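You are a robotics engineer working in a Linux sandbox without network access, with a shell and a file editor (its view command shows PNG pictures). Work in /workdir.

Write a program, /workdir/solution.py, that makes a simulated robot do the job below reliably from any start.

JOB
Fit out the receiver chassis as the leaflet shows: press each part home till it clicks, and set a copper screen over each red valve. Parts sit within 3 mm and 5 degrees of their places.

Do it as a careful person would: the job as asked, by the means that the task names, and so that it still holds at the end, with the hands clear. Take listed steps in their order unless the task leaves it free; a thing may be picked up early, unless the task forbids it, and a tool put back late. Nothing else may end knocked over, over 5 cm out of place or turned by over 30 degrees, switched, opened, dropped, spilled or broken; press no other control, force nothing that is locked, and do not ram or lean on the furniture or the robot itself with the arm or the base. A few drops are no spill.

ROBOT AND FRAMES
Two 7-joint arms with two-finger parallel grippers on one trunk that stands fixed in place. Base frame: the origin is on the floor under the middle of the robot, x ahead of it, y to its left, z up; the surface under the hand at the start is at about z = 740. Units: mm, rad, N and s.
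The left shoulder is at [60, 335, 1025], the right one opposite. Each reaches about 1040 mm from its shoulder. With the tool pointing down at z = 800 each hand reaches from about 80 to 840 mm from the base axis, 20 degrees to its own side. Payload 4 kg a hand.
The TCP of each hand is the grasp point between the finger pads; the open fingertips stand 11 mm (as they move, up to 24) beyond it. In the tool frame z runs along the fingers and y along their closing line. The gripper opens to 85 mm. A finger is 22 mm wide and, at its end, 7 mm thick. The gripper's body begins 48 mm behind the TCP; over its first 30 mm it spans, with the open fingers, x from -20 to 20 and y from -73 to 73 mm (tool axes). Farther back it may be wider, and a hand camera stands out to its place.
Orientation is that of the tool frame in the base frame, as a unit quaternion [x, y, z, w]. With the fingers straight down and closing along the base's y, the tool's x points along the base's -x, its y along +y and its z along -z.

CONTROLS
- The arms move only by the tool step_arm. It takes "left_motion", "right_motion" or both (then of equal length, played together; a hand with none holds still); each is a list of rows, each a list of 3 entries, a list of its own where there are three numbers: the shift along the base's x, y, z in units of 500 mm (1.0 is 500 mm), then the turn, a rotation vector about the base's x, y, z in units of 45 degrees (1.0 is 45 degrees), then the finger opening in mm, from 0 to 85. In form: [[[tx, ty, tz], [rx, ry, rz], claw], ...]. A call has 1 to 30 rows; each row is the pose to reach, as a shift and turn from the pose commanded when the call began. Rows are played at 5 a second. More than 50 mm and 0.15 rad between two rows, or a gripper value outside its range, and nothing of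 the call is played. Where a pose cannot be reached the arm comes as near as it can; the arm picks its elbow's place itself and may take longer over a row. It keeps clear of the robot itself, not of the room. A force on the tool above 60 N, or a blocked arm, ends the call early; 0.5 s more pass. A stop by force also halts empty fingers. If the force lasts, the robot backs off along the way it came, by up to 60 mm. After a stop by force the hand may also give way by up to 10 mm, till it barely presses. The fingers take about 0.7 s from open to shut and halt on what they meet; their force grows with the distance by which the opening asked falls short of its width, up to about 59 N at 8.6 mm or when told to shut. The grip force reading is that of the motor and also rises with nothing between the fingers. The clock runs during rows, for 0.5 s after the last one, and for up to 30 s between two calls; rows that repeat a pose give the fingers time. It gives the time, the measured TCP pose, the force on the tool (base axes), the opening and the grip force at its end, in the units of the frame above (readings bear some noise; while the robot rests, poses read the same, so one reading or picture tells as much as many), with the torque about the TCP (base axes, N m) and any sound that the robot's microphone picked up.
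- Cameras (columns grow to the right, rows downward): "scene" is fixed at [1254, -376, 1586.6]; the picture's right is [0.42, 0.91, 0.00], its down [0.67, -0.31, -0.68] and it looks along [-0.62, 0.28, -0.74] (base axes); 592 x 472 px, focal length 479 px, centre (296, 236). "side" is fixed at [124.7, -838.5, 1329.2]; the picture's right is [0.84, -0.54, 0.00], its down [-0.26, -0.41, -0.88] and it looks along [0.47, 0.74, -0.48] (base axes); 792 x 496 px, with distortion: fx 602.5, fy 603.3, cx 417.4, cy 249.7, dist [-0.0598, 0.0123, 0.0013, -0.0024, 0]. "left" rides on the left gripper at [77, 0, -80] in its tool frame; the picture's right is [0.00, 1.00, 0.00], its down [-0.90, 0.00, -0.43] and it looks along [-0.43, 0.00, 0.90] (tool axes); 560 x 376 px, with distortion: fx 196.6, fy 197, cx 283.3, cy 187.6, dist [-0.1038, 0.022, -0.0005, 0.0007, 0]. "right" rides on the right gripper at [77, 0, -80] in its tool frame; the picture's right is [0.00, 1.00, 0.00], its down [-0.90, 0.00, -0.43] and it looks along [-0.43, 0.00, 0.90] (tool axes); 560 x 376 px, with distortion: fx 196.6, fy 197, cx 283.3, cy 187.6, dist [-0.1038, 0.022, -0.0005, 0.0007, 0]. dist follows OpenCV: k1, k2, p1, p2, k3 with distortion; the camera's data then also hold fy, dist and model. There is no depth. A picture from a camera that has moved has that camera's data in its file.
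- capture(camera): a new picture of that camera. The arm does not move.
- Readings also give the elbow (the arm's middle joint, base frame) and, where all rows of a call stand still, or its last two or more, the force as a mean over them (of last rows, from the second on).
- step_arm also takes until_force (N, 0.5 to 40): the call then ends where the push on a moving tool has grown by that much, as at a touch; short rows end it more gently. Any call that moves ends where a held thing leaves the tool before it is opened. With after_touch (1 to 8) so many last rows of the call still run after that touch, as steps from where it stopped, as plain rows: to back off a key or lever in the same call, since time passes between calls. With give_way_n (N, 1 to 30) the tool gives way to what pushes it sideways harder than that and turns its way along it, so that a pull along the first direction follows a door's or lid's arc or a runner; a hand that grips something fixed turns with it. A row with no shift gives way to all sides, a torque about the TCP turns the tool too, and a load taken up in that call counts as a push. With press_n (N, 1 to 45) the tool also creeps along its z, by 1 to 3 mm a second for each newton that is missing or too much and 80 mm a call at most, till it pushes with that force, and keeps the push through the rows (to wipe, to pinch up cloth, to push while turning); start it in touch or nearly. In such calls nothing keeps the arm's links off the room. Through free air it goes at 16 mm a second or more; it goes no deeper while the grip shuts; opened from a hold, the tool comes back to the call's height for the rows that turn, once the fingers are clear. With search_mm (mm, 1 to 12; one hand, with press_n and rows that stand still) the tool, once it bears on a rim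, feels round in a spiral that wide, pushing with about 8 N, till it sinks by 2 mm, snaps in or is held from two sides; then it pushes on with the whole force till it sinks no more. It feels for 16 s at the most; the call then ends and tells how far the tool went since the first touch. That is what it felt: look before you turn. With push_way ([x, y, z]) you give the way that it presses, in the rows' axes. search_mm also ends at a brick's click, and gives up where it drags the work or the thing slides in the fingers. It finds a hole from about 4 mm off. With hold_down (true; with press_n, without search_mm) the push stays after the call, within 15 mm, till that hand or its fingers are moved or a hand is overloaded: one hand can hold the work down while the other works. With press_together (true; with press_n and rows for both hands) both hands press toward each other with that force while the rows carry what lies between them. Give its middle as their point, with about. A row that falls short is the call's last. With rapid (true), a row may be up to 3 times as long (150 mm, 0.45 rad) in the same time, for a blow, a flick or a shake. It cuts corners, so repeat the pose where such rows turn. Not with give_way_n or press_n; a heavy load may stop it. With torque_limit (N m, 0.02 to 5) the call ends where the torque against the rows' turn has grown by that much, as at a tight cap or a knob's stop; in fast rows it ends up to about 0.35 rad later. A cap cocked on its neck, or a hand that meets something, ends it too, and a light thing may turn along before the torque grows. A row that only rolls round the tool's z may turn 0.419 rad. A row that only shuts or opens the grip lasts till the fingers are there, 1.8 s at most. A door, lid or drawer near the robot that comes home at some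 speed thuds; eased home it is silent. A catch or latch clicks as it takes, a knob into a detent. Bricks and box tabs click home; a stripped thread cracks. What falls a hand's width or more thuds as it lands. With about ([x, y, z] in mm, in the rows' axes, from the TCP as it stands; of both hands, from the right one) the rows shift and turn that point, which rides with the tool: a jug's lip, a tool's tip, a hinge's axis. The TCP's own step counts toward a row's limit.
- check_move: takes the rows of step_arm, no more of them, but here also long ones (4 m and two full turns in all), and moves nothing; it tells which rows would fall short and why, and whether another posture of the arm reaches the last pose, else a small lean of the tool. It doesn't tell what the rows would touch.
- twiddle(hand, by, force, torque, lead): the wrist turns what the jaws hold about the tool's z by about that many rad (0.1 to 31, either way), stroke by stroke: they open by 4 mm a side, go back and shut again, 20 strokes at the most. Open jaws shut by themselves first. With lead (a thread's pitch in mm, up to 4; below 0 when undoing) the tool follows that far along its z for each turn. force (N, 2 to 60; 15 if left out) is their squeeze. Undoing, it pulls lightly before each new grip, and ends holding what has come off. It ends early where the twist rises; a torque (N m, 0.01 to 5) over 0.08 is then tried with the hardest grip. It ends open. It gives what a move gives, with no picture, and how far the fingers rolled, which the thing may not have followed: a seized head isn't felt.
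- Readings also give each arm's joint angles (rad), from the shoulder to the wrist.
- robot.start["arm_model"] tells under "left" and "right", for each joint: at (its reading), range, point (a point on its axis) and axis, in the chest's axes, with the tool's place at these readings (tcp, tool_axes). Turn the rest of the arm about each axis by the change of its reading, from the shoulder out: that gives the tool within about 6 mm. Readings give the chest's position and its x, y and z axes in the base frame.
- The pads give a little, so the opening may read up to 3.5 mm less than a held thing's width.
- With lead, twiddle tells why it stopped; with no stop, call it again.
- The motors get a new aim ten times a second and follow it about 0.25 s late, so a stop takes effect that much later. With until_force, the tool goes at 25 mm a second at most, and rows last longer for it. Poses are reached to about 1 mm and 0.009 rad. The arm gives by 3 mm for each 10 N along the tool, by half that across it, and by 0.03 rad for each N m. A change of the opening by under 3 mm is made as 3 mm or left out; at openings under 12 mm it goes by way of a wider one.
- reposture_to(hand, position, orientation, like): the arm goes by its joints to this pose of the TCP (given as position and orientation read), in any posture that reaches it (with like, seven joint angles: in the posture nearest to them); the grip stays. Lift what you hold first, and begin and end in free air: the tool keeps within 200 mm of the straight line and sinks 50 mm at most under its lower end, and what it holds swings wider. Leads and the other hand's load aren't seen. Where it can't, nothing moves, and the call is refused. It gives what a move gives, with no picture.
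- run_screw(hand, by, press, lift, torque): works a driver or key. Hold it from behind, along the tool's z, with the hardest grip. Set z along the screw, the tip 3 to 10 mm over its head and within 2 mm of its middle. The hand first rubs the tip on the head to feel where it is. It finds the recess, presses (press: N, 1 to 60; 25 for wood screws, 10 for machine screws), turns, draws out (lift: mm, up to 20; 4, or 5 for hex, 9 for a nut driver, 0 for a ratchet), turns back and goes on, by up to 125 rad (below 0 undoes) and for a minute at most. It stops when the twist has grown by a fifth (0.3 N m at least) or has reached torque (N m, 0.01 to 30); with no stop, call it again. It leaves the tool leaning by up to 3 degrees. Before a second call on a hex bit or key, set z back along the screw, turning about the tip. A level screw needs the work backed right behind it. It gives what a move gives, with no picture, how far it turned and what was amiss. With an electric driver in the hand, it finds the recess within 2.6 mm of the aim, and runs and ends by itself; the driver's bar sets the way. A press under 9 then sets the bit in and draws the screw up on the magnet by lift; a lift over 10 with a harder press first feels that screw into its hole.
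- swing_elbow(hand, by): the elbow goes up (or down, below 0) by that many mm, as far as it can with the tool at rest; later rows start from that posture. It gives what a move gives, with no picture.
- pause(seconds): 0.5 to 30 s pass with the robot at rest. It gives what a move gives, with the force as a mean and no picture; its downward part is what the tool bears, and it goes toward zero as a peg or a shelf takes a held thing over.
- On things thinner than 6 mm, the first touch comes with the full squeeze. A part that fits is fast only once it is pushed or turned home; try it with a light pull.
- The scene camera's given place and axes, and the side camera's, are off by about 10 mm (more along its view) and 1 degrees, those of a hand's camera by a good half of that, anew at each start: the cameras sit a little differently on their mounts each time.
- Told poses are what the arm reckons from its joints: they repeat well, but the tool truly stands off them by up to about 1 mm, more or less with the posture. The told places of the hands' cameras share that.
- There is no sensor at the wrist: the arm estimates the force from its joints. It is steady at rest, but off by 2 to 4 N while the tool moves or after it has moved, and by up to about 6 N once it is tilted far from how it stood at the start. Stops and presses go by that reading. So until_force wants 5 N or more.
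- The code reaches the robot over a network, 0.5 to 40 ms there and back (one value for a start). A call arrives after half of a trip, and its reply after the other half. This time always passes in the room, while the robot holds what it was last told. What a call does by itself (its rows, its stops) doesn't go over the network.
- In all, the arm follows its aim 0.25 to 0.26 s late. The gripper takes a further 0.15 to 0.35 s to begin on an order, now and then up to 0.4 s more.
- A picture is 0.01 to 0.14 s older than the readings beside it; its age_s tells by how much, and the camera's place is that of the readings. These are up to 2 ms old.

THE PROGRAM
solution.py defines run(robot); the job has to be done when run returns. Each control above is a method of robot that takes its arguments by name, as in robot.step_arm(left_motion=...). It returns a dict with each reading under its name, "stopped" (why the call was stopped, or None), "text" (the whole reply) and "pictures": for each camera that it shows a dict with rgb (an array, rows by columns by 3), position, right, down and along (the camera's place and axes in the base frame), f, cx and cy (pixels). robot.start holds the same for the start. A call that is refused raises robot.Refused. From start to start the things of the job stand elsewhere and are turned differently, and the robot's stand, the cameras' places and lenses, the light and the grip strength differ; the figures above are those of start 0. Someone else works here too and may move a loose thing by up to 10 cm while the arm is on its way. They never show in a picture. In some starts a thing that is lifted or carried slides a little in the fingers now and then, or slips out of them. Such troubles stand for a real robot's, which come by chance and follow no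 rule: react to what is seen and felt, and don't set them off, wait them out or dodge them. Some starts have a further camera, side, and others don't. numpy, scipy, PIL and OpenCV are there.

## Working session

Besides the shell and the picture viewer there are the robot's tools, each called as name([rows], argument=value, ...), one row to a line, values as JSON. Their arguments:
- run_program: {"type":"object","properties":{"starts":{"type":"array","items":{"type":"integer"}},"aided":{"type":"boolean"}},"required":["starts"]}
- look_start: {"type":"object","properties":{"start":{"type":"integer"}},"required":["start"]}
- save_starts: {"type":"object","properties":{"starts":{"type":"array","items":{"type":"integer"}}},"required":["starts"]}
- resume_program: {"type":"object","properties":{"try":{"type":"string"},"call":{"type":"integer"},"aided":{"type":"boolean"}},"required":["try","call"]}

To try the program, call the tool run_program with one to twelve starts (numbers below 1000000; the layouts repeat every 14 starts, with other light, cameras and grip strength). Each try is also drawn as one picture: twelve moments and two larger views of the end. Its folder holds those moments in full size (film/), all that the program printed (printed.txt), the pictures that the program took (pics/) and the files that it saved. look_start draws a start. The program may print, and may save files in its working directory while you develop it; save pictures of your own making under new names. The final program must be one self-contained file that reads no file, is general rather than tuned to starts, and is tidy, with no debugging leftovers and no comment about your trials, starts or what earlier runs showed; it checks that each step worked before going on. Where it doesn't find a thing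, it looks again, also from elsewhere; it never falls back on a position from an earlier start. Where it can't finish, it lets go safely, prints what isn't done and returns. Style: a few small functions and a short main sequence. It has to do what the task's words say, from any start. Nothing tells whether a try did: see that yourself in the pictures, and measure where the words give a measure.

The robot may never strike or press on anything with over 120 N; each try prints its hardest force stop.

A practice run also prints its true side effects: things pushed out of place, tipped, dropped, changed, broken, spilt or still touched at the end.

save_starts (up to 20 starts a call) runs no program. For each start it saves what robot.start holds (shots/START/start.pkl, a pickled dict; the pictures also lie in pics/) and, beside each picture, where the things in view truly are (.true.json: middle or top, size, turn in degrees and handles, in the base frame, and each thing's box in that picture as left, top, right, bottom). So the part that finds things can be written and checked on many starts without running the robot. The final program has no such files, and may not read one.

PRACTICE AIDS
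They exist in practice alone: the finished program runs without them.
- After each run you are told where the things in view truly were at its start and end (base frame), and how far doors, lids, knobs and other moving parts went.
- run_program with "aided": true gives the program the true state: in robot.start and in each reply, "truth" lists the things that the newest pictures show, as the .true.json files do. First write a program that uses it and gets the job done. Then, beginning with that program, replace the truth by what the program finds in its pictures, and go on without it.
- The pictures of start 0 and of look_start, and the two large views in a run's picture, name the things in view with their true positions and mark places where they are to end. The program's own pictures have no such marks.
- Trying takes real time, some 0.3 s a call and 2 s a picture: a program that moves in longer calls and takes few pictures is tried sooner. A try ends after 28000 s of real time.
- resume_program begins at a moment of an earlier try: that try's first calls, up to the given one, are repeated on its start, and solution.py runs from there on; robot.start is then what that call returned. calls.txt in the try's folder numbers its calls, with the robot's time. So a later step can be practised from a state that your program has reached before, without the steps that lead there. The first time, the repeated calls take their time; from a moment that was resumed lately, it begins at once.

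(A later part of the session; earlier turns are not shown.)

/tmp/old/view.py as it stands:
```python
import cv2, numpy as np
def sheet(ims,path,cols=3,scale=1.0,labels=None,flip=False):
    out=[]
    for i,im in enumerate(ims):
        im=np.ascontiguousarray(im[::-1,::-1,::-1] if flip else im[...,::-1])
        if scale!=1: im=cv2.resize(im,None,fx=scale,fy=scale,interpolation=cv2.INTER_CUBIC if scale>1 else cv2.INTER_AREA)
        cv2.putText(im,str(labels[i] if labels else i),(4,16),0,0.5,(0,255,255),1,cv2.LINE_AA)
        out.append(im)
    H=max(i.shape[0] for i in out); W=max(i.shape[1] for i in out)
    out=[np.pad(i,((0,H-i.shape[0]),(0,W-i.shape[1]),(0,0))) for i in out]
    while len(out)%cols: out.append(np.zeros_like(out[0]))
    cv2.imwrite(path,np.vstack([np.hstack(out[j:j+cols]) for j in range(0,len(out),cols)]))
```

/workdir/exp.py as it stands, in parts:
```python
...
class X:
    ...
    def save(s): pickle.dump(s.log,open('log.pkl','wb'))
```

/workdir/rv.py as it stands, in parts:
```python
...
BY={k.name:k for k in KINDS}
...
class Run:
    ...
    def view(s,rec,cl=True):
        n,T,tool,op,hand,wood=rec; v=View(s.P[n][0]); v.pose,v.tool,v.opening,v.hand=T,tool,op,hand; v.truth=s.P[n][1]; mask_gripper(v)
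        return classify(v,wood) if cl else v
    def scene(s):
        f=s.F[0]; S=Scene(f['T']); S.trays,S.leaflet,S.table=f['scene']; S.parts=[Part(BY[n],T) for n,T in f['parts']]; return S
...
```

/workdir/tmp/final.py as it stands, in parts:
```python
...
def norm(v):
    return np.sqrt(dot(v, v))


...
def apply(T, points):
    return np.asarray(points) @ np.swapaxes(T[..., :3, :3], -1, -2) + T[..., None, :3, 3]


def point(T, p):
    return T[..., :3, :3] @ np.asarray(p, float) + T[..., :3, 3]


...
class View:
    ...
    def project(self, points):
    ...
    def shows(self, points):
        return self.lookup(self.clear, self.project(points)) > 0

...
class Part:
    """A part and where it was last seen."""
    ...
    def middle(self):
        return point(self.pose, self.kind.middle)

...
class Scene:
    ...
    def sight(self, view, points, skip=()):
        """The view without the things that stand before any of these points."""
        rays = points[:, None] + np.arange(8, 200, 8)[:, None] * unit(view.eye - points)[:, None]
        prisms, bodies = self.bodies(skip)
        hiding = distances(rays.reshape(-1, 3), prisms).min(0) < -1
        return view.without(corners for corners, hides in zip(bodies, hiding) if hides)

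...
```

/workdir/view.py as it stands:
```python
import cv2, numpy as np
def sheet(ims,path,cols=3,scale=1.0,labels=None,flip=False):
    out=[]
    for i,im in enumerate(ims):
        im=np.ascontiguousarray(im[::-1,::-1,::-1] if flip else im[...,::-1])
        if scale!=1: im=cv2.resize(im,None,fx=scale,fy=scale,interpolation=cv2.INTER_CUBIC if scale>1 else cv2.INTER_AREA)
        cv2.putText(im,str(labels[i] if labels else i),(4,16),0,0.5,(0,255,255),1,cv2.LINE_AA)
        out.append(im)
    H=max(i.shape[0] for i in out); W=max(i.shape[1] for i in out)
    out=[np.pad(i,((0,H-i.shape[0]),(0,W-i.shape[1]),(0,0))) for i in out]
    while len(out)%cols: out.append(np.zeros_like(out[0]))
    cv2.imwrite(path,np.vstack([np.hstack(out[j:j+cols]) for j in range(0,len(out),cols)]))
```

View /workdir/tmp/a.png

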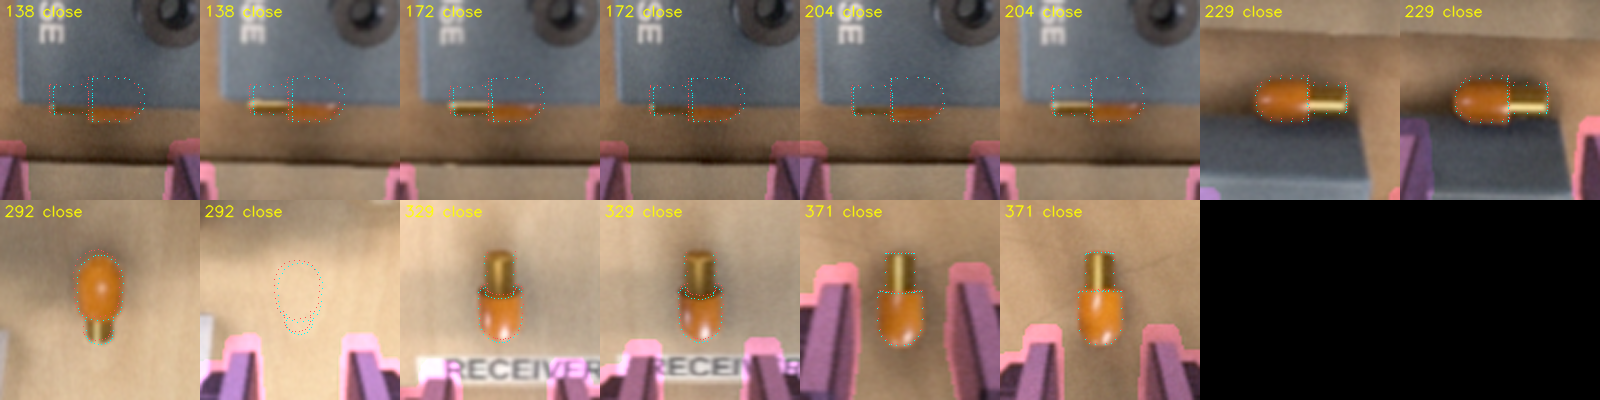

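```bash
cd /workdir && cat src/b_camera.py && sed -n 1,266p src/g_parts.py
```

```text
from a_geometry import *
import copy
from scipy.ndimage import map_coordinates

# ------------------------------------------------------------------ pictures


class View:
    """One picture with the place of its camera."""

    def __init__(self, picture):
        self.rgb = np.ascontiguousarray(picture['rgb'], np.uint8)
        self.number = picture.get('number')  # dev
        self.pose = self.told = pose(picture['position'], axes(picture['along'], picture['right']))
        self.focal = np.array([picture['f'], picture.get('fy', picture['f'])])
        self.centre = np.array([picture['cx'], picture['cy']]) - 0.5
        self.dist = picture.get('dist', np.zeros(5))
        self.size = np.array(self.rgb.shape[1::-1])
        self.clear = np.ones(self.rgb.shape[:2], np.uint8)

    @property
    def eye(self):
        return self.pose[:3, 3]

    def correct(self, trim):
        """Places a hand's camera by thirteen numbers: its offset on the mount, and the errors of the joints."""
        nominal = stray(self.hand, self.joints, trim[6:]) @ self.told
        self.pose, self.tool = nominal @ nudge(trim[:6]), nominal @ inv(self.mount)
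        return self

    def project(self, points):
        local = (points - self.eye) @ self.pose[:3, :3]
        depth = np.maximum(local[..., 2], 0.2 * norm(local))
        x, y = local[..., 0] / depth, local[..., 1] / depth
        k1, k2, p1, p2, k3 = self.dist
        r2 = x * x + y * y
        gain = 1 + r2 * (k1 + r2 * (k2 + r2 * k3))
        return np.stack([x * gain + 2 * p1 * x * y + p2 * (r2 + 2 * x * x),
                         y * gain + 2 * p2 * x * y + p1 * (r2 + 2 * y * y)], -1) * self.focal + self.centre

    def lookup(self, image, pixels):
        """Nearest values of an image; 0 outside it and where the gripper is in the way."""
        at = np.rint(pixels).astype(int)
        u, v = np.clip(at[..., 0], 0, self.size[0] - 1), np.clip(at[..., 1], 0, self.size[1] - 1)
        return image[v, u] * ((u == at[..., 0]) & (v == at[..., 1]) & (self.clear[v, u] > 0))

    def shows(self, points):
        return self.lookup(self.clear, self.project(points)) > 0

    def cover(self, image, points, value, rim=0):
        """Paints the outline of a convex body into an image."""
        hull = cv2.convexHull(np.clip(self.project(points), -4000, 4000).round().astype(np.int32))
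        cv2.fillConvexPoly(image, hull, value)
        if rim:
            cv2.polylines(image, [hull], True, value, 2 * rim)

    def without(self, bodies):
        """A copy in which these convex bodies are masked."""
        view = copy.copy(self)
        view.clear = self.clear.copy()
        for corners in bodies:
            if self.shows(corners).any():
                self.cover(view.clear, corners, 0, rim=1)
        return view

    def rays(self):
        """Directions of view on a grid of every fourth pixel."""
        pixels = grid(np.arange(1.5, self.size[1], 4), np.arange(1.5, self.size[0], 4))[:, ::-1]
        flat = cv2.undistortPoints(((pixels - self.centre) / self.focal)[:, None], np.eye(3), np.array(self.dist, float))[:, 0]
        return (np.c_[flat, np.ones(len(flat))] @ self.pose[:3, :3].T).reshape(self.size[1] // 4, -1, 3)

    def across(self, points, tangents, outward):
        """Pixels of edge points, and the unit normals of those edges in the picture."""
        pixels = self.project(points)
        normals = unit(self.project(points + 0.1 * tangents) - pixels)[:, ::-1] * [1, -1]
        side = ((self.project(points + 0.1 * outward) - pixels) * normals).sum(-1)
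        return pixels, normals * np.where(side < 0, -1, 1)[:, None]


def scan(image, pixels, normals, steps):
    """Values of an image along a short line through each pixel."""
    at = pixels[:, None] + steps[:, None] * normals[:, None]
    return map_coordinates(image, [at[..., 1], at[..., 0]], order=1, mode='nearest')


def peaks(response, steps):
    """Place and height of each row's highest value; height 0 where that is no true peak."""
    rows, k = np.arange(len(response)), np.clip(response.argmax(1), 1, len(steps) - 2)
    before, top, after = response[rows, k - 1], response[rows, k], response[rows, k + 1]
    shift = np.clip(0.5 * (before - after) / np.minimum(before - 2 * top + after, -1e-6), -1, 1)
    return steps[k] + shift * (steps[1] - steps[0]), top * (top >= np.maximum(before, after))


def solve(misses, prior):
    """The six numbers that keep both lists of misses small; outliers in the first list count for little."""
    def linear(function):
        at = function(np.zeros(6))
        return at, np.array([function(step) - at for step in np.eye(6) * 0.01]).T * 100
    (r, J), (p, P), x = linear(misses), linear(prior), np.zeros(6)
    for scale in (3, 2, 1.2, 0.8, 0.6, 0.6):
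        weighted = J.T / (1 + ((r + J @ x) / scale) ** 2)
        x = -np.linalg.solve(weighted @ J + P.T @ P + 0.02 * np.eye(6), weighted @ r + P.T @ p)
    return x


def nudge(x):
    """Small motion from three shifts in mm and three turns in hundredths of a radian."""
    return pose(x[:3], turn(np.asarray(x[3:6]) / 100))
from f_colours import *

# --------------------------------------------------------------------- parts
# A part's frame: origin in the middle of its lower end, z along it toward its top.

RANDOM = np.random.default_rng(0)


class Kind:
    """Shape and colours of a kind of part; a row of the profile is height, radius and the colour up to there."""

    def __init__(self, name, profile, square=False):
        self.name, self.square = name, square
        rows, colours = [(0., 0.)], []
        for height, radius, colour in profile:
            count = int(np.hypot(height - rows[-1][0], radius - rows[-1][1]) / 5) + 1
            rows += list(np.linspace(rows[-1], (height, radius), count + 1)[1:])
            colours += [COLOUR_INDEX[colour]] * count
        self.heights, self.radii = np.array(rows).T
        self.length, self.radius = self.heights.max(), self.radii.max()
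        self.middle = UP * self.length / 2
        circle = level(np.arange(24) * np.pi / 12)
        stretch = np.where(square & (self.radii[:, None] > 7), np.abs(circle).max(-1), 1)
        corners = (self.radii[:, None] / stretch)[..., None] * circle + self.heights[:, None, None] * UP
        a, b = corners, np.roll(corners, -1, 1)
        self.hull = corners[np.isin(self.heights, [row[0] for row in profile] + [self.heights[len(rows) // 2]]), ::3].reshape(-1, 3)
        self.centres = (a[:-1] + a[1:] + b[:-1] + b[1:]).reshape(-1, 3) / 4
        self.areas = np.cross(b[:-1] - a[1:], b[1:] - a[:-1]).reshape(-1, 3) / 2
        self.colours = np.repeat(colours, 24)
        faces = np.arange(len(self.colours)).reshape(-1, 24)
        self.edge_faces = np.r_[np.c_[faces[:-1].ravel(), faces[1:].ravel()], np.c_[faces.ravel(), np.roll(faces, 1, 1).ravel()]]
        self.edge_ends = np.stack([np.r_[a[1:-1], a[:-1]].reshape(-1, 3), np.r_[b[1:-1], a[1:]].reshape(-1, 3)], 1)
        wide = self.heights[self.radii > 0.93 * self.radius]
        self.grip_zone = np.arange(wide.min(), wide.max() + 1)
        chance = norm(self.areas) * (self.colours != ANY) * np.where(square & (self.areas[:, 2] > 0), 3, 1)
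        self.sample = np.searchsorted(np.cumsum(chance), (np.arange(160) + RANDOM.random(160)) / 160 * chance.sum())
        self.main = np.bincount(self.colours[self.sample]).argmax()

    def lowest(self, T):
        """Height of the lowest point of parts in the poses T."""
        spread = np.abs(T[..., 2, :2]).sum(-1) if self.square else norm(T[..., 2, :2])
        return T[..., 2, 3] + (T[..., 2, 2, None] * self.heights - spread[..., None] * self.radii).min(-1)

    def balls(self, T):
        """Rows of x, y, z and radius that together stand for the part in the pose T."""
        core = min(self.radius, self.length / 2)
        rows = np.r_[np.c_[self.hull, np.zeros(len(self.hull))], grid([0], [0], np.linspace(core, self.length - core, 4), [core])]
        return np.c_[apply(T, rows[:, :3]), rows[:, 3]]

    def telling(self, normals):
        """Which faces show the part's own colours; the can's metal does so only where it faces up."""
        return (normals[..., 2] > 0.55) | (not self.square)

    def holds(self, points, margin=0.):
        """Which points, given in the part's frame, lie inside it."""
        radial = np.abs(points[..., :2]).max(-1) if self.square else norm(points[..., :2])
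        steps = np.maximum.accumulate(self.heights)
        return radial < np.interp(np.clip(points[..., 2], margin, None), steps, self.radii, 0, 0) - margin


def valve(name, length, colour):
    return Kind(name, [(0, 13, 'black'), (23, 13, 'black'), (31, 15.5, colour), (length - 17, 15.5, colour),
                       (length - 6, 11.7, colour), (length - 1.2, 5.2, colour), (length, 0, colour)])


def coil(name, colour):
    return Kind(name, [(0, 13, 'black'), (16.5, 13, 'black'), (16.5, 15, colour), (68, 15, colour), (68, 0, 'any')])


def knob(name, radius, colour):
    return Kind(name, [(0, radius, colour), (16, radius, colour), (20, 0.83 * radius, colour), (22, 0.465 * radius, colour),
                       (22, 0, 'brass')])


RED, GOLD, CLEAR = valve('red valve', 84, 'red'), valve('gold valve', 78, 'gold'), valve('clear valve', 92, 'glass')
VALVES = RED, GOLD, CLEAR
BLUE, GREEN = coil('blue coil', 'blue'), coil('green coil', 'green')
LARGE_KNOB, SMALL_KNOB = knob('large knob', 21, 'brown'), knob('small knob', 14, 'black')
CAPACITOR = Kind('capacitor', [(0, 15, 'yellow'), (61.5, 15, 'yellow'), (61.5, 11.5, 'yellow'), (61.5, 0, 'any')])
CAN = Kind('square can', [(0, 16, 'metal'), (66, 16, 'metal'), (66, 5.5, 'metal'), (66.5, 3, 'black'), (66.5, 0, 'brass')], square=True)
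SCREEN = Kind('copper screen', [(0, 21, 'copper'), (74, 21, 'copper'), (74, 0, 'copper')])
LAMP = Kind('lamp', [(0, 5.2, 'brass'), (14, 5.2, 'brass'), (14, 8, 'orange'), (26, 8, 'orange'), (29.8, 6.9, 'orange'),
                     (32.6, 4, 'orange'), (33.6, 0, 'orange')])
FUSE = Kind('fuse', [(0, 2.7, 'any'), (4, 2.7, 'any'), (16, 2.7, 'white'), (16, 9, 'white'), (31.6, 9, 'white'), (31.6, 0, 'white')])
KINDS = [RED, GREEN, BLUE, CAPACITOR, GOLD, SCREEN, CAN, CLEAR, LARGE_KNOB, SMALL_KNOB, LAMP, FUSE]


def agreement(kind, poses, views):
    """For each pose, the picture area that has the part's colours there, and all the area that can be seen."""
    k = kind.sample
    centres = apply(poses, kind.centres[k])
    normals = unit(kind.areas[k]) @ np.swapaxes(poses[..., :3, :3], -1, -2)
    matching = seen = 1e-9
    for view in views:
        rays, (u, v) = view.eye - centres, np.moveaxis(view.project(centres).round().astype(int), -1, 0)
        at = np.clip(v, 0, view.size[1] - 1), np.clip(u, 0, view.size[0] - 1)
        inside = (at[0] == v) & (at[1] == u) & (view.clear[at] > 0)
        area = np.maximum(dot(normals, unit(rays)), 0) / dot(rays, rays) * inside * kind.telling(normals)
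        matching = matching + dot(area, view.chances[(kind.colours[k], *at)]) / 255
        seen = seen + area.sum(-1)
    return matching, seen


def evolve(score, poses, shift, swivel, rounds=7, count=200, shrink=0.68):
    """Improves poses by random steps that shrink; score may also mend the poses that it is given."""
    for k in range(rounds + 1):
        scores = score(poses)
        best = poses[np.argsort(-scores)[:int(count / 15 * 0.7 ** k) + 3]]
        poses = best[np.arange(count) % len(best)]
        steps = RANDOM.normal(size=(2, count, 3)) * shrink ** k * (np.arange(count) >= len(best))[:, None]
        poses = pose(poses[:, :3, 3] + steps[0] * shift, turn(steps[1] * swivel) @ poses[:, :3, :3])
    return best[0]


def set_down(kind, poses, floor):
    """Moves poses of a part's middle so that its lowest point lies between two heights; gives the part's poses."""
    lowest = kind.lowest(poses @ pose(-kind.middle))
    poses[:, 2, 3] += np.clip(lowest, *floor) - lowest
    return poses @ pose(-kind.middle)


def search(kind, views, spot, floor, tilt, spread):
    """Best pose of a part near a spot by its colours, tilted by about so much, with its lowest point between the heights floor."""
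    count, reach = (600, kind.length / 6) if np.sin(tilt) > 0.5 else (150, kind.radius / 2)
    poses = pose(spot + RANDOM.normal(size=(count, 3)) * reach,
                 turn_z(RANDOM.uniform(-np.pi, np.pi, count)) @ turn_y(tilt + spread * RANDOM.standard_t(3, count)))

    def score(poses):
        matching, seen = agreement(kind, set_down(kind, poses, floor), views)
        return matching - 0.25 * seen
    return evolve(score, poses, 4., np.array([0.06, 0.06, 0.2])) @ pose(-kind.middle)


def grain(view):
    """For each pixel, the way that edges run there: a complex number of twice their angle, at most 1 in size."""
    logs = cv2.GaussianBlur(np.log(np.float32(view.rgb) + 20), (0, 0), 0.8)
    logs += 1.5 * (logs - logs.mean(-1, keepdims=True))
    square = ((cv2.Sobel(logs, -1, 0, 1) - 1j * cv2.Sobel(logs, -1, 1, 0)) ** 2).sum(-1)
    square /= np.abs(square) + 0.06
    return cv2.GaussianBlur(square.real, (0, 0), 1.8) + 1j * cv2.GaussianBlur(square.imag, (0, 0), 1.8)


def search_can(views, spot, floor, count=4000):
    """Best pose of a can near a spot by its colour and its straight edges, however it may lie."""
    faces = np.r_[np.eye(3), -np.eye(3)]
    a, b, along = (np.array(each) for each in zip(*[(a, b, t * np.cross(a, b)) for a in faces for b in faces if a @ b == 0
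                                                    for t in ((0.15, 0.5, 0.8) if a[2] == b[2] else (0.5,))]))
    grains = [grain(view) for view in views]

    def score(poses):
        matching, seen = agreement(CAN, set_down(CAN, poses, floor), views)
        points, support, sought = apply(poses, (a + b + along) * [CAN.radius, CAN.radius, CAN.length / 2]), 0, 10
        for view, image in zip(views, grains):
            eye, pixels = point(inv(poses), view.eye)[:, None] - (a + b) * [CAN.radius, CAN.radius, CAN.length / 2], view.project(points)
            shown = (np.maximum((eye * a).sum(-1), (eye * b).sum(-1)) > 0) * view.lookup(view.clear, pixels)
            way = unit(view.project(points + along @ np.swapaxes(poses[:, :3, :3], 1, 2)) - pixels) @ [1, -1j]
            support, sought = support + (shown * view.lookup(image, pixels) * way ** 2).real.sum(1), sought + shown.sum(1)
        return matching / seen * (support / sought + 0.1)
    yaw, roll = RANDOM.uniform(-np.pi, np.pi, (2, count))
    tilt = np.pi / 2 * (np.arange(count) % 5 > 0) + 0.15 * RANDOM.standard_t(3, count)
    poses = pose(spot + RANDOM.normal(size=(count, 3)) * [11, 11, 7] - 20 * UP, turn_z(yaw) @ turn_y(tilt) @ turn_z(roll))
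    return evolve(score, poses, 3.5, 0.13, 10, 600, 0.8) @ pose(-CAN.middle)


def guesses(kind, views, spot, floor, standing, thorough):
    """Likely poses of a part near a spot; to be thorough, also upside down or propped on something."""
    low = floor[0], min(floor[1], floor[0] + 12)
    if thorough and kind is CAN:
        return [] if standing else [search_can(views, spot, low)]
    attitudes = [(low, 0., 0.14), (low, np.pi, 0.14)] if standing else [(low, np.pi / 2, 0.08), (floor, np.pi / 2, 0.45)]
    return [search(kind, views, spot, *attitude) for attitude in attitudes[:1 + thorough]]


def outline(kind, T, view):
    """The part's edges in a view: points, their pixels, the normals there, and the colours inside and outside."""
    eye = point(inv(T), view.eye)
    front = (((eye - kind.centres) * kind.areas).sum(-1) > 0)[kind.edge_faces]
    faces = np.where(front[:, :1], kind.edge_faces, kind.edge_faces[:, ::-1])
    colours = np.where(kind.telling(unit(kind.areas) @ T[:3, :3].T), kind.colours, ANY)[faces]
    rim = front[:, 0] != front[:, 1]
    ends, points = kind.edge_ends, kind.edge_ends.mean(1)
    keep = np.nonzero((rim | front[:, 0] & (colours[:, 0] != colours[:, 1])) & view.shows(apply(T, points)))[0]
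    rays = points[keep, None] + unit(eye - points[keep])[:, None] * np.array([3, 6, 12, 24])[:, None]
    keep = keep[~kind.holds(rays, 0.3).any(1)]
    outward = np.where(rim[:, None], unit(kind.areas[faces]).sum(1), np.diff(kind.centres[faces], axis=1)[:, 0])[keep]
    pixels, normals = view.across(apply(T, points[keep]), unit(ends[keep, 1] - ends[keep, 0]) @ T[:3, :3].T,
                                  unit(outward) @ T[:3, :3].T)
    return points[keep], pixels, normals, colours[keep, 0], np.where(rim, ANY, colours[:, 1])[keep]


def part_edges(kind, T, view, reach):
    """Edges found within reach millimetres of where the pose puts them, and how many were looked for."""
    points, pixels, normals, inner, outer = outline(kind, T, view)
    span = max(1.5, reach * view.focal[0] / norm(view.eye - point(T, kind.middle)))
    steps = np.arange(-span - 3, span + 3.1, 0.5)
    at = pixels[:, None] + steps[:, None] * normals[:, None]
    rgb = cv2.remap(view.rgb, np.float32(at), None, cv2.INTER_LINEAR) if len(at) else np.zeros(at.shape[:2] + (3,))
    at = np.clip(at.round().astype(int), 0, view.size - 1)
    chance = sum(sign * (colour != ANY)[:, None] * view.chances[colour[:, None], at[..., 1], at[..., 0]]
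                 for sign, colour in ((1, inner), (-1, outer))) / 255
    drop = np.clip(chance[:, :-12] + chance[:, 2:-10] - chance[:, 10:-2] - chance[:, 12:], 0, 1.4) / 1.4
    light = rgb / (rgb.mean((1, 2), keepdims=True) + 15)
    offset, strength = peaks(norm(light[:, 7:-5] - light[:, 5:-7]) * (0.15 + drop), steps[6:-6])
    found = (strength > 0.02) & (view.clear[at[..., 1], at[..., 0]][:, 3:-3].min(1) > 0)
    return (points[found], (pixels + offset[:, None] * normals)[found], normals[found]), np.minimum(strength[found] / 0.15, 1)


def refine(kind, T, views, prior, reaches=(4, 2.5, 1.5)):
    """Fits the part's outline to the edges in the views; prior(T) gives further misses to keep small."""
    for reach in reaches:
        sightings = [(view, *part_edges(kind, T, view, reach)) for view in views]

        def moved(x):
            return T @ pose(kind.middle) @ nudge(x) @ pose(-kind.middle)

        def misses(x):
            return np.concatenate([[]] + [edge_misses(view, moved(x), edges) * weights for view, edges, weights in sightings])
        T = moved(solve(misses, lambda x: np.r_[prior(moved(x)), x * 0.3]))
    return T


def quality(kind, T, views):
    """0 to 1: how well the colours and the edges in the views bear out the pose."""
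    matching, seen = agreement(kind, T, views)
    found = sought = 0
    for view in views:
        edges, weights = part_edges(kind, T, view, 1.5)
        scale = norm(view.eye - point(T, kind.middle)) / view.focal[0]
        found += (weights * (np.abs(edge_misses(view, T, edges)) < max(1., 0.8 / scale))).sum()
        sought += np.where(np.minimum(*outline(kind, T, view)[3:]) == ANY, 0.3, 1).sum()
    return np.sqrt(matching / seen * min(found / max(sought, 25), 1))


def print_offset(T, views):
    """How much more print a capacitor shows on its upper half than on its lower one; its bold line is near the top."""
    heights, angles = np.arange(12., 51.), np.arange(48) * np.pi / 24
    normals = level(angles) @ T[:3, :3].T
    points = apply(T, heights[:, None] * UP)[:, None] + CAPACITOR.radius * normals
    offset = 0.
    for view in views:
        rays = view.eye - points
        shown = view.shows(points).all(0) & ((unit(rays) * normals).sum(-1).min(0) > 0.35)
        light = view.lookup(view.rgb[..., 0], view.project(points[:, shown])) + 5.
        ink = np.clip(0.85 - light / np.percentile(light, 70, 0), 0, 0.3) if shown.any() else light
        offset += (ink[-12:].sum() - ink[:12].sum()) * 100 / norm(rays).mean()
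    return offset


def screw_offset(T, views):
    """Above 0 where the views show a can's dark screw at its upper end, below 0 where they show it the other way round."""
    circle, offset = level(np.arange(16) * np.pi / 8), 0.
    for view in views:
        for height, side in ((CAN.length, 1), (0, -1)):
            disc, face = (apply(T, np.kron(radii, circle) + height * UP) for radii in ([[2], [3.5], [5], [6.5]], 11))
            facing = side * unit(view.eye - disc[0]) @ T[:3, 2]
            if facing > 0.25 and view.shows(face).all():
                disc, face = (view.lookup(view.rgb[..., 2], view.project(points)) + 5. for points in (disc, face))
                offset += side * facing * (0.75 - min(np.percentile(disc, 12) / np.percentile(face, 25), 1))
    return offset


def upside_down(kind, T, views):
    """Whether the views show a can or a capacitor with its ends the other way round."""
    if kind is CAPACITOR:
        return (print_offset(T, views) if abs(T[2, 2]) < 0.7 else T[2, 2]) < 0
    return kind is CAN and screw_offset(T, views) < -0.04
```

```bash
cd /workdir && export OMP_NUM_THREADS=1 OPENBLAS_NUM_THREADS=1 && cat > t53.py <<'E'
from rv import *
R=Run('025_start203'); S=R.scene(); ims=[]
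for f in R.F:
    if f['tag']=='close' and f['t']<140:
        P=Part(BY[f['kind']],f['nominal'])
        S.parts=[p for p in S.parts if p.kind is not P.kind]
        for r in f['views']:
            v=S.sight(R.view(r),P.corners)
            print(v.shows(P.corners).mean(), apply(inv(S.chassis),P.middle[None]), apply(inv(S.chassis),v.eye[None]))
            im=v.rgb.copy(); 
            e=cv2.Canny(v.clear*255,10,10)>0; im[e]=(255,0,255)
            u=v.project(P.middle).astype(int)
            ims.append(cv2.resize(im[max(u[1]-90,0):u[1]+60,u[0]-100:u[0]+100],None,fx=4,fy=4,interpolation=cv2.INTER_CUBIC))
from PIL import Image
Image.fromarray(np.hstack(ims)).save('tmp/a.png')
E
timeout 200 python t53.py; grep -n "CHASSIS_HALF\|CHASSIS_MIDDLE" src/*.py
```

```text
0.5277777777777778 [[ -82.8 -187.8  -36. ]] [[ -86.1 -140.4  116.8]]
0.6944444444444444 [[ -82.8 -187.8  -36. ]] [[ -85.5 -134.4  150.7]]
src/c_chassis.py:8:CHASSIS_MIDDLE, CHASSIS_HALF = np.array([-5., 0., 0.]), np.array([100., 175.])
src/c_chassis.py:108:    flips = np.eye(4), pose(2 * CHASSIS_MIDDLE, HALF_TURN)
src/f_colours.py:58:        outside = (np.abs(window @ turn_z(yaw))[..., :2] - CHASSIS_HALF).max(-1)
src/f_colours.py:63:    return on_table(*best[1:], CHASSIS_TOP) @ pose(-CHASSIS_MIDDLE)
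src/h_scene.py:133:        local = apply(inv(self.chassis), points) - CHASSIS_MIDDLE
src/h_scene.py:134:        return np.where((np.abs(local[..., :2]) < CHASSIS_HALF).all(-1), CHASSIS_TOP, np.where(self.tray_edge(points) > 0, TRAY_TOP, TABLE))
src/x_collect.py:11:    flips=[rough,rough@pose(2*CHASSIS_MIDDLE,HALF_TURN)]
```

View /workdir/tmp/a.png

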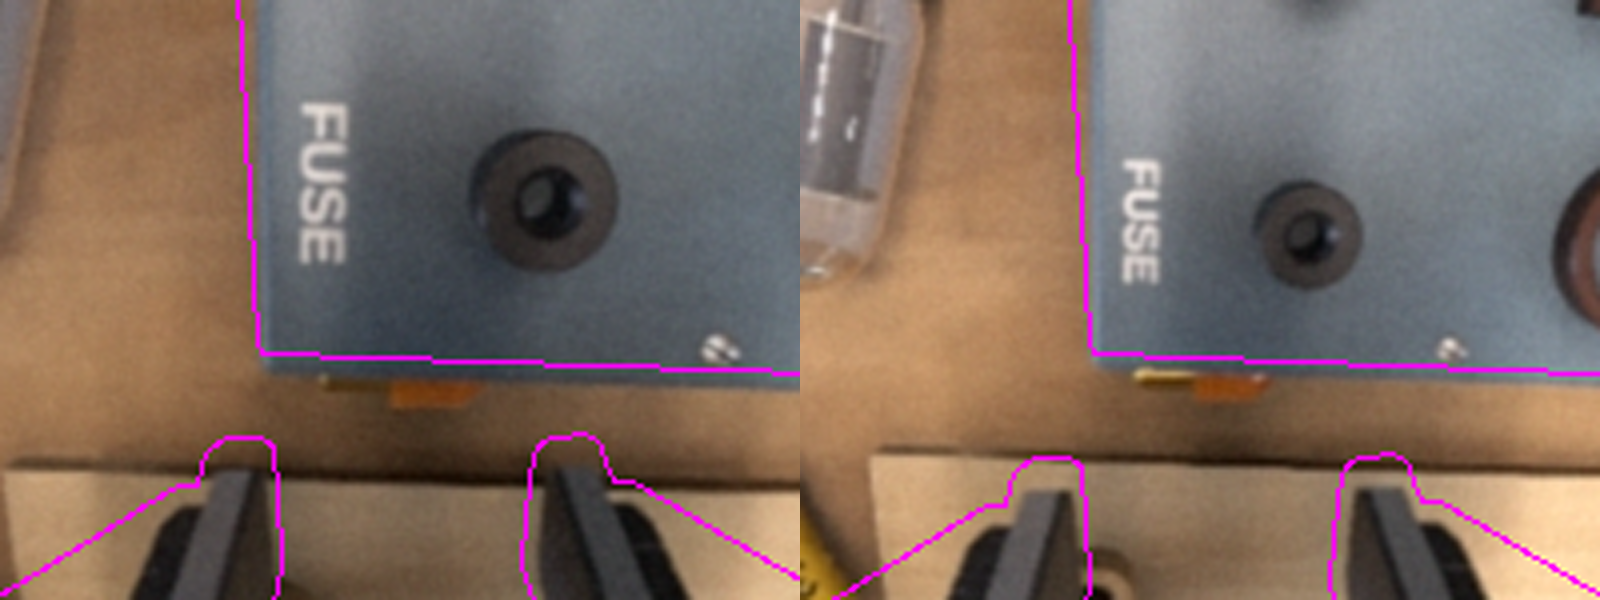

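```bash
cd /workdir && export OMP_NUM_THREADS=1 OPENBLAS_NUM_THREADS=1 && cat src/c_chassis.py | sed -n 1,133p && sed -n 40,82p src/f_colours.py
```

```text
from b_camera import *
from x_dev import note, keep, truth_of

# ------------------------------------------------------------------- chassis
# Its frame: origin on the top in the middle row, x from the knobs to the back, y to the left.

CHASSIS_TOP = 784.
CHASSIS_MIDDLE, CHASSIS_HALF = np.array([-5., 0., 0.]), np.array([100., 175.])
ROUND_SOCKETS = [(0, 150), (0, 90), (0, -30), (0, -150), (65, 30), (65, -150), (-67, 150)]
SQUARE_SOCKETS = [(0, 30), (0, -90)]


def socket_walls():
    """Points at the foot of the brown sockets' walls, their normals and the walls' heights."""
    circle = level(np.arange(24) * np.pi / 12 + 0.1)
    faces = level(np.repeat(np.arange(4), 6) * np.pi / 2)
    square = faces + np.cross(UP, faces) * np.tile(np.linspace(-0.7, 0.7, 6), 4)[:, None]
    walls = []
    for places, shape, normals, outer, inner, height in ((ROUND_SOCKETS, circle, circle, 17.9, 13.5, 9.),
                                                         (SQUARE_SOCKETS, square, faces, 19.5, 16.35, 6.3)):
        for x, y in places:
            for radius, side in ((outer, 1), (inner, -1)):
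                walls.append(np.c_[[x, y, 0] + radius * shape, side * normals, np.full(24, height)])
    walls = np.vstack(walls)
    return walls[:, :3], walls[:, 3:6], walls[:, 6]


WALL_FOOT, WALL_NORMAL, WALL_HEIGHT = socket_walls()


def on_table(x, y, yaw, z):
    return pose(np.stack(np.broadcast_arrays(x, y, z), -1), turn_z(yaw))


def paint_tone(view):
    """High on the chassis's paint, low on its brown sockets."""
    return cv2.GaussianBlur(view.rgb @ np.float32([-1, 0.5, 1]), (0, 0), 0.5)


def match_sockets(views, guesses):
    """The guess that puts the sockets on dark marks with paint beside them."""
    up, score = WALL_HEIGHT[::5, None] * UP, np.zeros(len(guesses))
    marks = WALL_FOOT[::5] - 2 * WALL_NORMAL[::5] + 0.7 * up, WALL_FOOT[::5] + 6 * WALL_NORMAL[::5] + 0.3 * up
    for view in views:
        tone = np.clip(paint_tone(view), 15, 90)
        for k in range(0, len(guesses), 1000):
            dark, light = (view.lookup(tone, view.project(apply(guesses[k:k + 1000], points))) for points in marks)
            score[k:k + 1000] += ((light - dark) * (light > 0) * (dark > 0)).mean(-1)
    return guesses[score.argmax()]


def around(T, reach, step, yaws):
    shifts = np.arange(-reach, reach + 0.1, step)
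    x, y, yaw = grid(shifts, shifts, np.radians(yaws)).T
    return T @ on_table(x, y, yaw, 0.)


def socket_edges(view, chassis, reach):
    """Socket edges found within reach pixels: chassis points, their pixels and the edges' normals."""
    facing = ((point(inv(chassis), view.eye) - WALL_FOOT) * WALL_NORMAL).sum(-1) > 0
    points = WALL_FOOT + np.where(facing, 0, WALL_HEIGHT)[:, None] * UP
    outward = WALL_NORMAL @ chassis[:3, :3].T
    pixels, normals = view.across(apply(chassis, points), np.cross(outward, UP), outward)
    steps = np.arange(-reach - 1, reach + 1.1, 0.5)
    tone = scan(paint_tone(view), pixels, normals, steps)
    offset, strength = peaks(tone[:, 2:] - tone[:, :-2], steps[1:-1])
    found = (strength > 5) & view.shows(apply(chassis, points))
    return points[found], (pixels + offset[:, None] * normals)[found], normals[found]


def edge_misses(view, T, edges):
    points, pixels, normals = edges
    return ((view.project(apply(T, points)) - pixels) * normals).sum(-1)


def agreeing_edges(view, chassis):
    edges = socket_edges(view, chassis, 1.5)
    good = np.abs(edge_misses(view, chassis, edges)) < 0.7
    return [e[good] for e in edges]


def close_to(rough):
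    return around(rough, 22, 2, np.arange(-4, 4.1))


def at_depths(view, guesses):
    """The guesses, also nearer and farther: until it is calibrated, a camera may be well off along its view."""
    return (pose(np.outer(np.arange(-28, 29, 14), view.pose[:3, 2]))[:, None] @ guesses).reshape(-1, 4, 4)


def fit_sockets(views, guesses, stiffness=0.1):
    """Pose of the chassis as these views have it; a high stiffness keeps it level on the table."""
    chassis = match_sockets(views, guesses)
    for reach in (3, 2, 1.5):
        sightings = [(view, socket_edges(view, chassis, reach)) for view in views]
        chassis = chassis @ nudge(solve(lambda x: np.concatenate([edge_misses(view, chassis @ nudge(x), edges) for view, edges in sightings]),
                                        lambda x: x * [0.1, 0.1, stiffness, stiffness, stiffness, 0.1]))
    return chassis


def sight_sockets(view, rough):
    """The socket edges in a view whose camera is not calibrated yet."""
    return agreeing_edges(view, fit_sockets([view], at_depths(view, close_to(rough))))


def locate_sockets(view, roughs):
    """The best pose of the chassis near any of the rough ones, either way round."""
    flips = np.eye(4), pose(2 * CHASSIS_MIDDLE, HALF_TURN)
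    guesses = np.concatenate([around(T @ flip, 42, 3, np.arange(-9, 10, 1.5)) for T in roughs for flip in flips])
    best, along = match_sockets([view], at_depths(view, guesses)), view.pose[:3, 2]
    return pose(along * (CHASSIS_TOP - best[2, 3]) / along[2]) @ best


def calibrate(views, chassis):
    """Each hand's trim, the chassis pose, and whether the views of the sockets agree on them."""
    hands, sightings = sorted({view.hand for view in views}), []
    for view in views:
        if view.shows(apply(chassis, WALL_FOOT)).mean() > 0.4:
            edges = sight_sockets(view, chassis)
            if len(edges[0]) > 100:
                sightings.append((view, edges))
    weights = np.r_[np.zeros(3), np.tile(np.repeat([0.25, 1.2, 0.7], [3, 3, 7]), len(hands))]

    def unpack(x):
        return dict(zip(hands, x[3:].reshape(-1, 13))), chassis @ on_table(x[0], x[1], x[2] / 100, 0.)

    def misses(x):
        trims, placed = unpack(x)
        return np.concatenate([edge_misses(view.correct(trims[view.hand]), placed, edges) for view, edges in sightings] + [x * weights])
    x = least_squares(misses, np.zeros(len(weights)), loss='soft_l1').x
    enough = all(sum(view.hand == hand for view, edges in sightings) >= 2 for hand in hands)
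    note('calibrated', len(sightings), np.sqrt(np.mean(misses(x) ** 2)), x)  # dev
    return *unpack(x), enough and np.median(np.abs(misses(x))) < 0.6
    return np.median(tones[tones[:, 0] > np.median(tones[:, 0])], 0)


def spot_chassis(views):
    """Rough pose of the blue-grey rectangle with wood around it."""
    cell, xs, ys = 8., np.arange(-150, 1250, 8.), np.arange(-1100, 1100, 8.)
    cells = grid(xs, ys, [CHASSIS_TOP - 5]).reshape(len(xs), len(ys), 3)
    paint, wood = np.zeros((2,) + cells.shape[:2], np.float32)
    for view in views:
        picture, pixels = features(cv2.blur(np.float32(view.rgb), (3, 3))), view.project(cells)
        tones = np.stack([view.lookup(picture[..., k], pixels) for k in range(3)], -1)
        warmth = (tones[..., 0] - tones[..., 1]) * (tones[..., 2] > 4.2)
        off = tones - np.median(tones[warmth >= np.percentile(warmth[tones[..., 2] > 0], 88)], 0)
        paint += (norm(off[..., :2] - COLOURS['paint'][:2]) < 0.16) & (np.abs(off[..., 2] + 0.2) < 0.5)
        wood += (norm(off[..., :2] - COLOURS['tray'][:2]) < 0.17) & (np.abs(off[..., 2]) < 0.6)
    window = grid(np.arange(-32, 33) * cell, np.arange(-32, 33) * cell, [0]).reshape(65, 65, 3)
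    best = (-np.inf,)
    for yaw in np.radians(np.arange(-90, 90, 3)):
        outside = (np.abs(window @ turn_z(yaw))[..., :2] - CHASSIS_HALF).max(-1)
        inner, border = (outside < 0) * 1., ((outside > 0) & (outside < 45)) * 1.
        score = np.maximum(cv2.filter2D(paint - wood, -1, inner / inner.sum()), 0) * cv2.filter2D(wood, -1, border / border.sum())
        i, j = np.unravel_index(score.argmax(), score.shape)
        best = max(best, (score[i, j], xs[i], ys[j], yaw))
    return on_table(*best[1:], CHASSIS_TOP) @ pose(-CHASSIS_MIDDLE)


def classify(view, wood):
    """Gives the view, for each colour, the chance (0 to 255) that a pixel has it."""
    tones = features(cv2.GaussianBlur(np.float32(view.rgb), (0, 0), 0.6)).reshape(-1, 3) - wood.astype(np.float32)
    odds, clipped = np.full((len(COLOUR_INDEX), len(tones)), 0.3, np.float32), view.rgb[..., 0].ravel() > 248
    for k, (*mean, a, b, c, ab, ac, bc) in enumerate(COLOURS.values()):
        root = np.linalg.cholesky(np.outer([a, b, c], [a, b, c]) * [[1, ab, ac], [ab, 1, bc], [ac, bc, 1]])
        off = tones - np.float32(mean)
        off[clipped, 0] = np.maximum(off[clipped, 0], 0)
        off = off @ np.float32(inv(root).T)
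        odds[k] = 1 / np.linalg.det(root) / (1 + np.einsum('ij,ij->i', off, off) / 9) ** 6
    odds[[[COLOUR_INDEX['white']], [COLOUR_INDEX['metal']]], view.rgb.min(-1).ravel() > 235] = 1e4
    rivalry = np.float32([1 if name in ('wood', 'tray', 'paint', 'any') else 0.15 for name in COLOUR_INDEX])
    rivals = rivalry @ odds
    view.chances = np.array([np.uint8(255 * own / (rivals + (1 - weight) * own)).reshape(view.clear.shape)
                             for own, weight in zip(odds, rivalry)])
    view.wood = wood  # dev
    return view
```

```bash
cd /workdir && export OMP_NUM_THREADS=1 OPENBLAS_NUM_THREADS=1 && cat > t54.py <<'E'
from rv import *
from PIL import Image
rows=[]
for name in ['025_start201','025_start202','025_start203']:
    R=Run(name); S=R.scene(); f=R.F[0]
    vs=[R.view(r,False) for r in f['views']]
    vs=[v for v in vs if norm(v.eye[:2]-S.chassis[:2,3])<260]
    ims=[]
    for y in (1,-1):
        # view whose eye is inside the end, nearest
        good=[v for v in vs if abs(point(inv(S.chassis),v.eye)[1])<170 and v.shows(apply(S.chassis,np.array([[0,175.*y,0],[-100,175.*y,0]]))).all()]
        good.sort(key=lambda v:norm(v.eye-point(S.chassis,[0,175*y,0])))
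        v=good[0]
        xs,ys=np.arange(-125,115,0.25),y*np.arange(150,200,0.25)
        P=np.stack(list(np.meshgrid(xs,ys))+[np.zeros((len(ys),len(xs)))],-1)
        im=cv2.remap(v.rgb,np.float32(v.project(apply(S.chassis,P))),None,cv2.INTER_CUBIC)
        g=im.astype(float); blue=(g[...,2]-g[...,0])/(g.sum(-1)+10)
        prof=blue[:,(xs>-95)&(xs<-30)].mean(1); d=-np.gradient(cv2.GaussianBlur(prof[:,None],(0,0),2)[:,0])
        k=np.argmax(d*(np.abs(ys)>168)*(np.abs(ys)<188)); print(name,y,'edge',ys[k],'eye',point(inv(S.chassis),v.eye))
        im[100,::8]=(255,0,255); im[120,::8]=(0,255,0); im[::8,80]=(255,0,255); im[::8,880]=(255,0,255)
        ims.append(im)
    rows.append(np.hstack(ims))
Image.fromarray(np.vstack(rows)).save('tmp/a.png')
E
timeout 300 python t54.py
```

```text
025_start201 1 edge 177.75 eye [-11.5  65.2 209.1]
025_start201 -1 edge -178.75 eye [-17.3 -80.4 186.9]
025_start202 1 edge 178.0 eye [ -7.2  79.1 197.8]
025_start202 -1 edge -178.5 eye [-14.3 -72.6 185.5]
025_start203 1 edge 179.5 eye [-19.4  77.1 195.4]
025_start203 -1 edge -178.75 eye [-15.1 -70.8 195.5]
```

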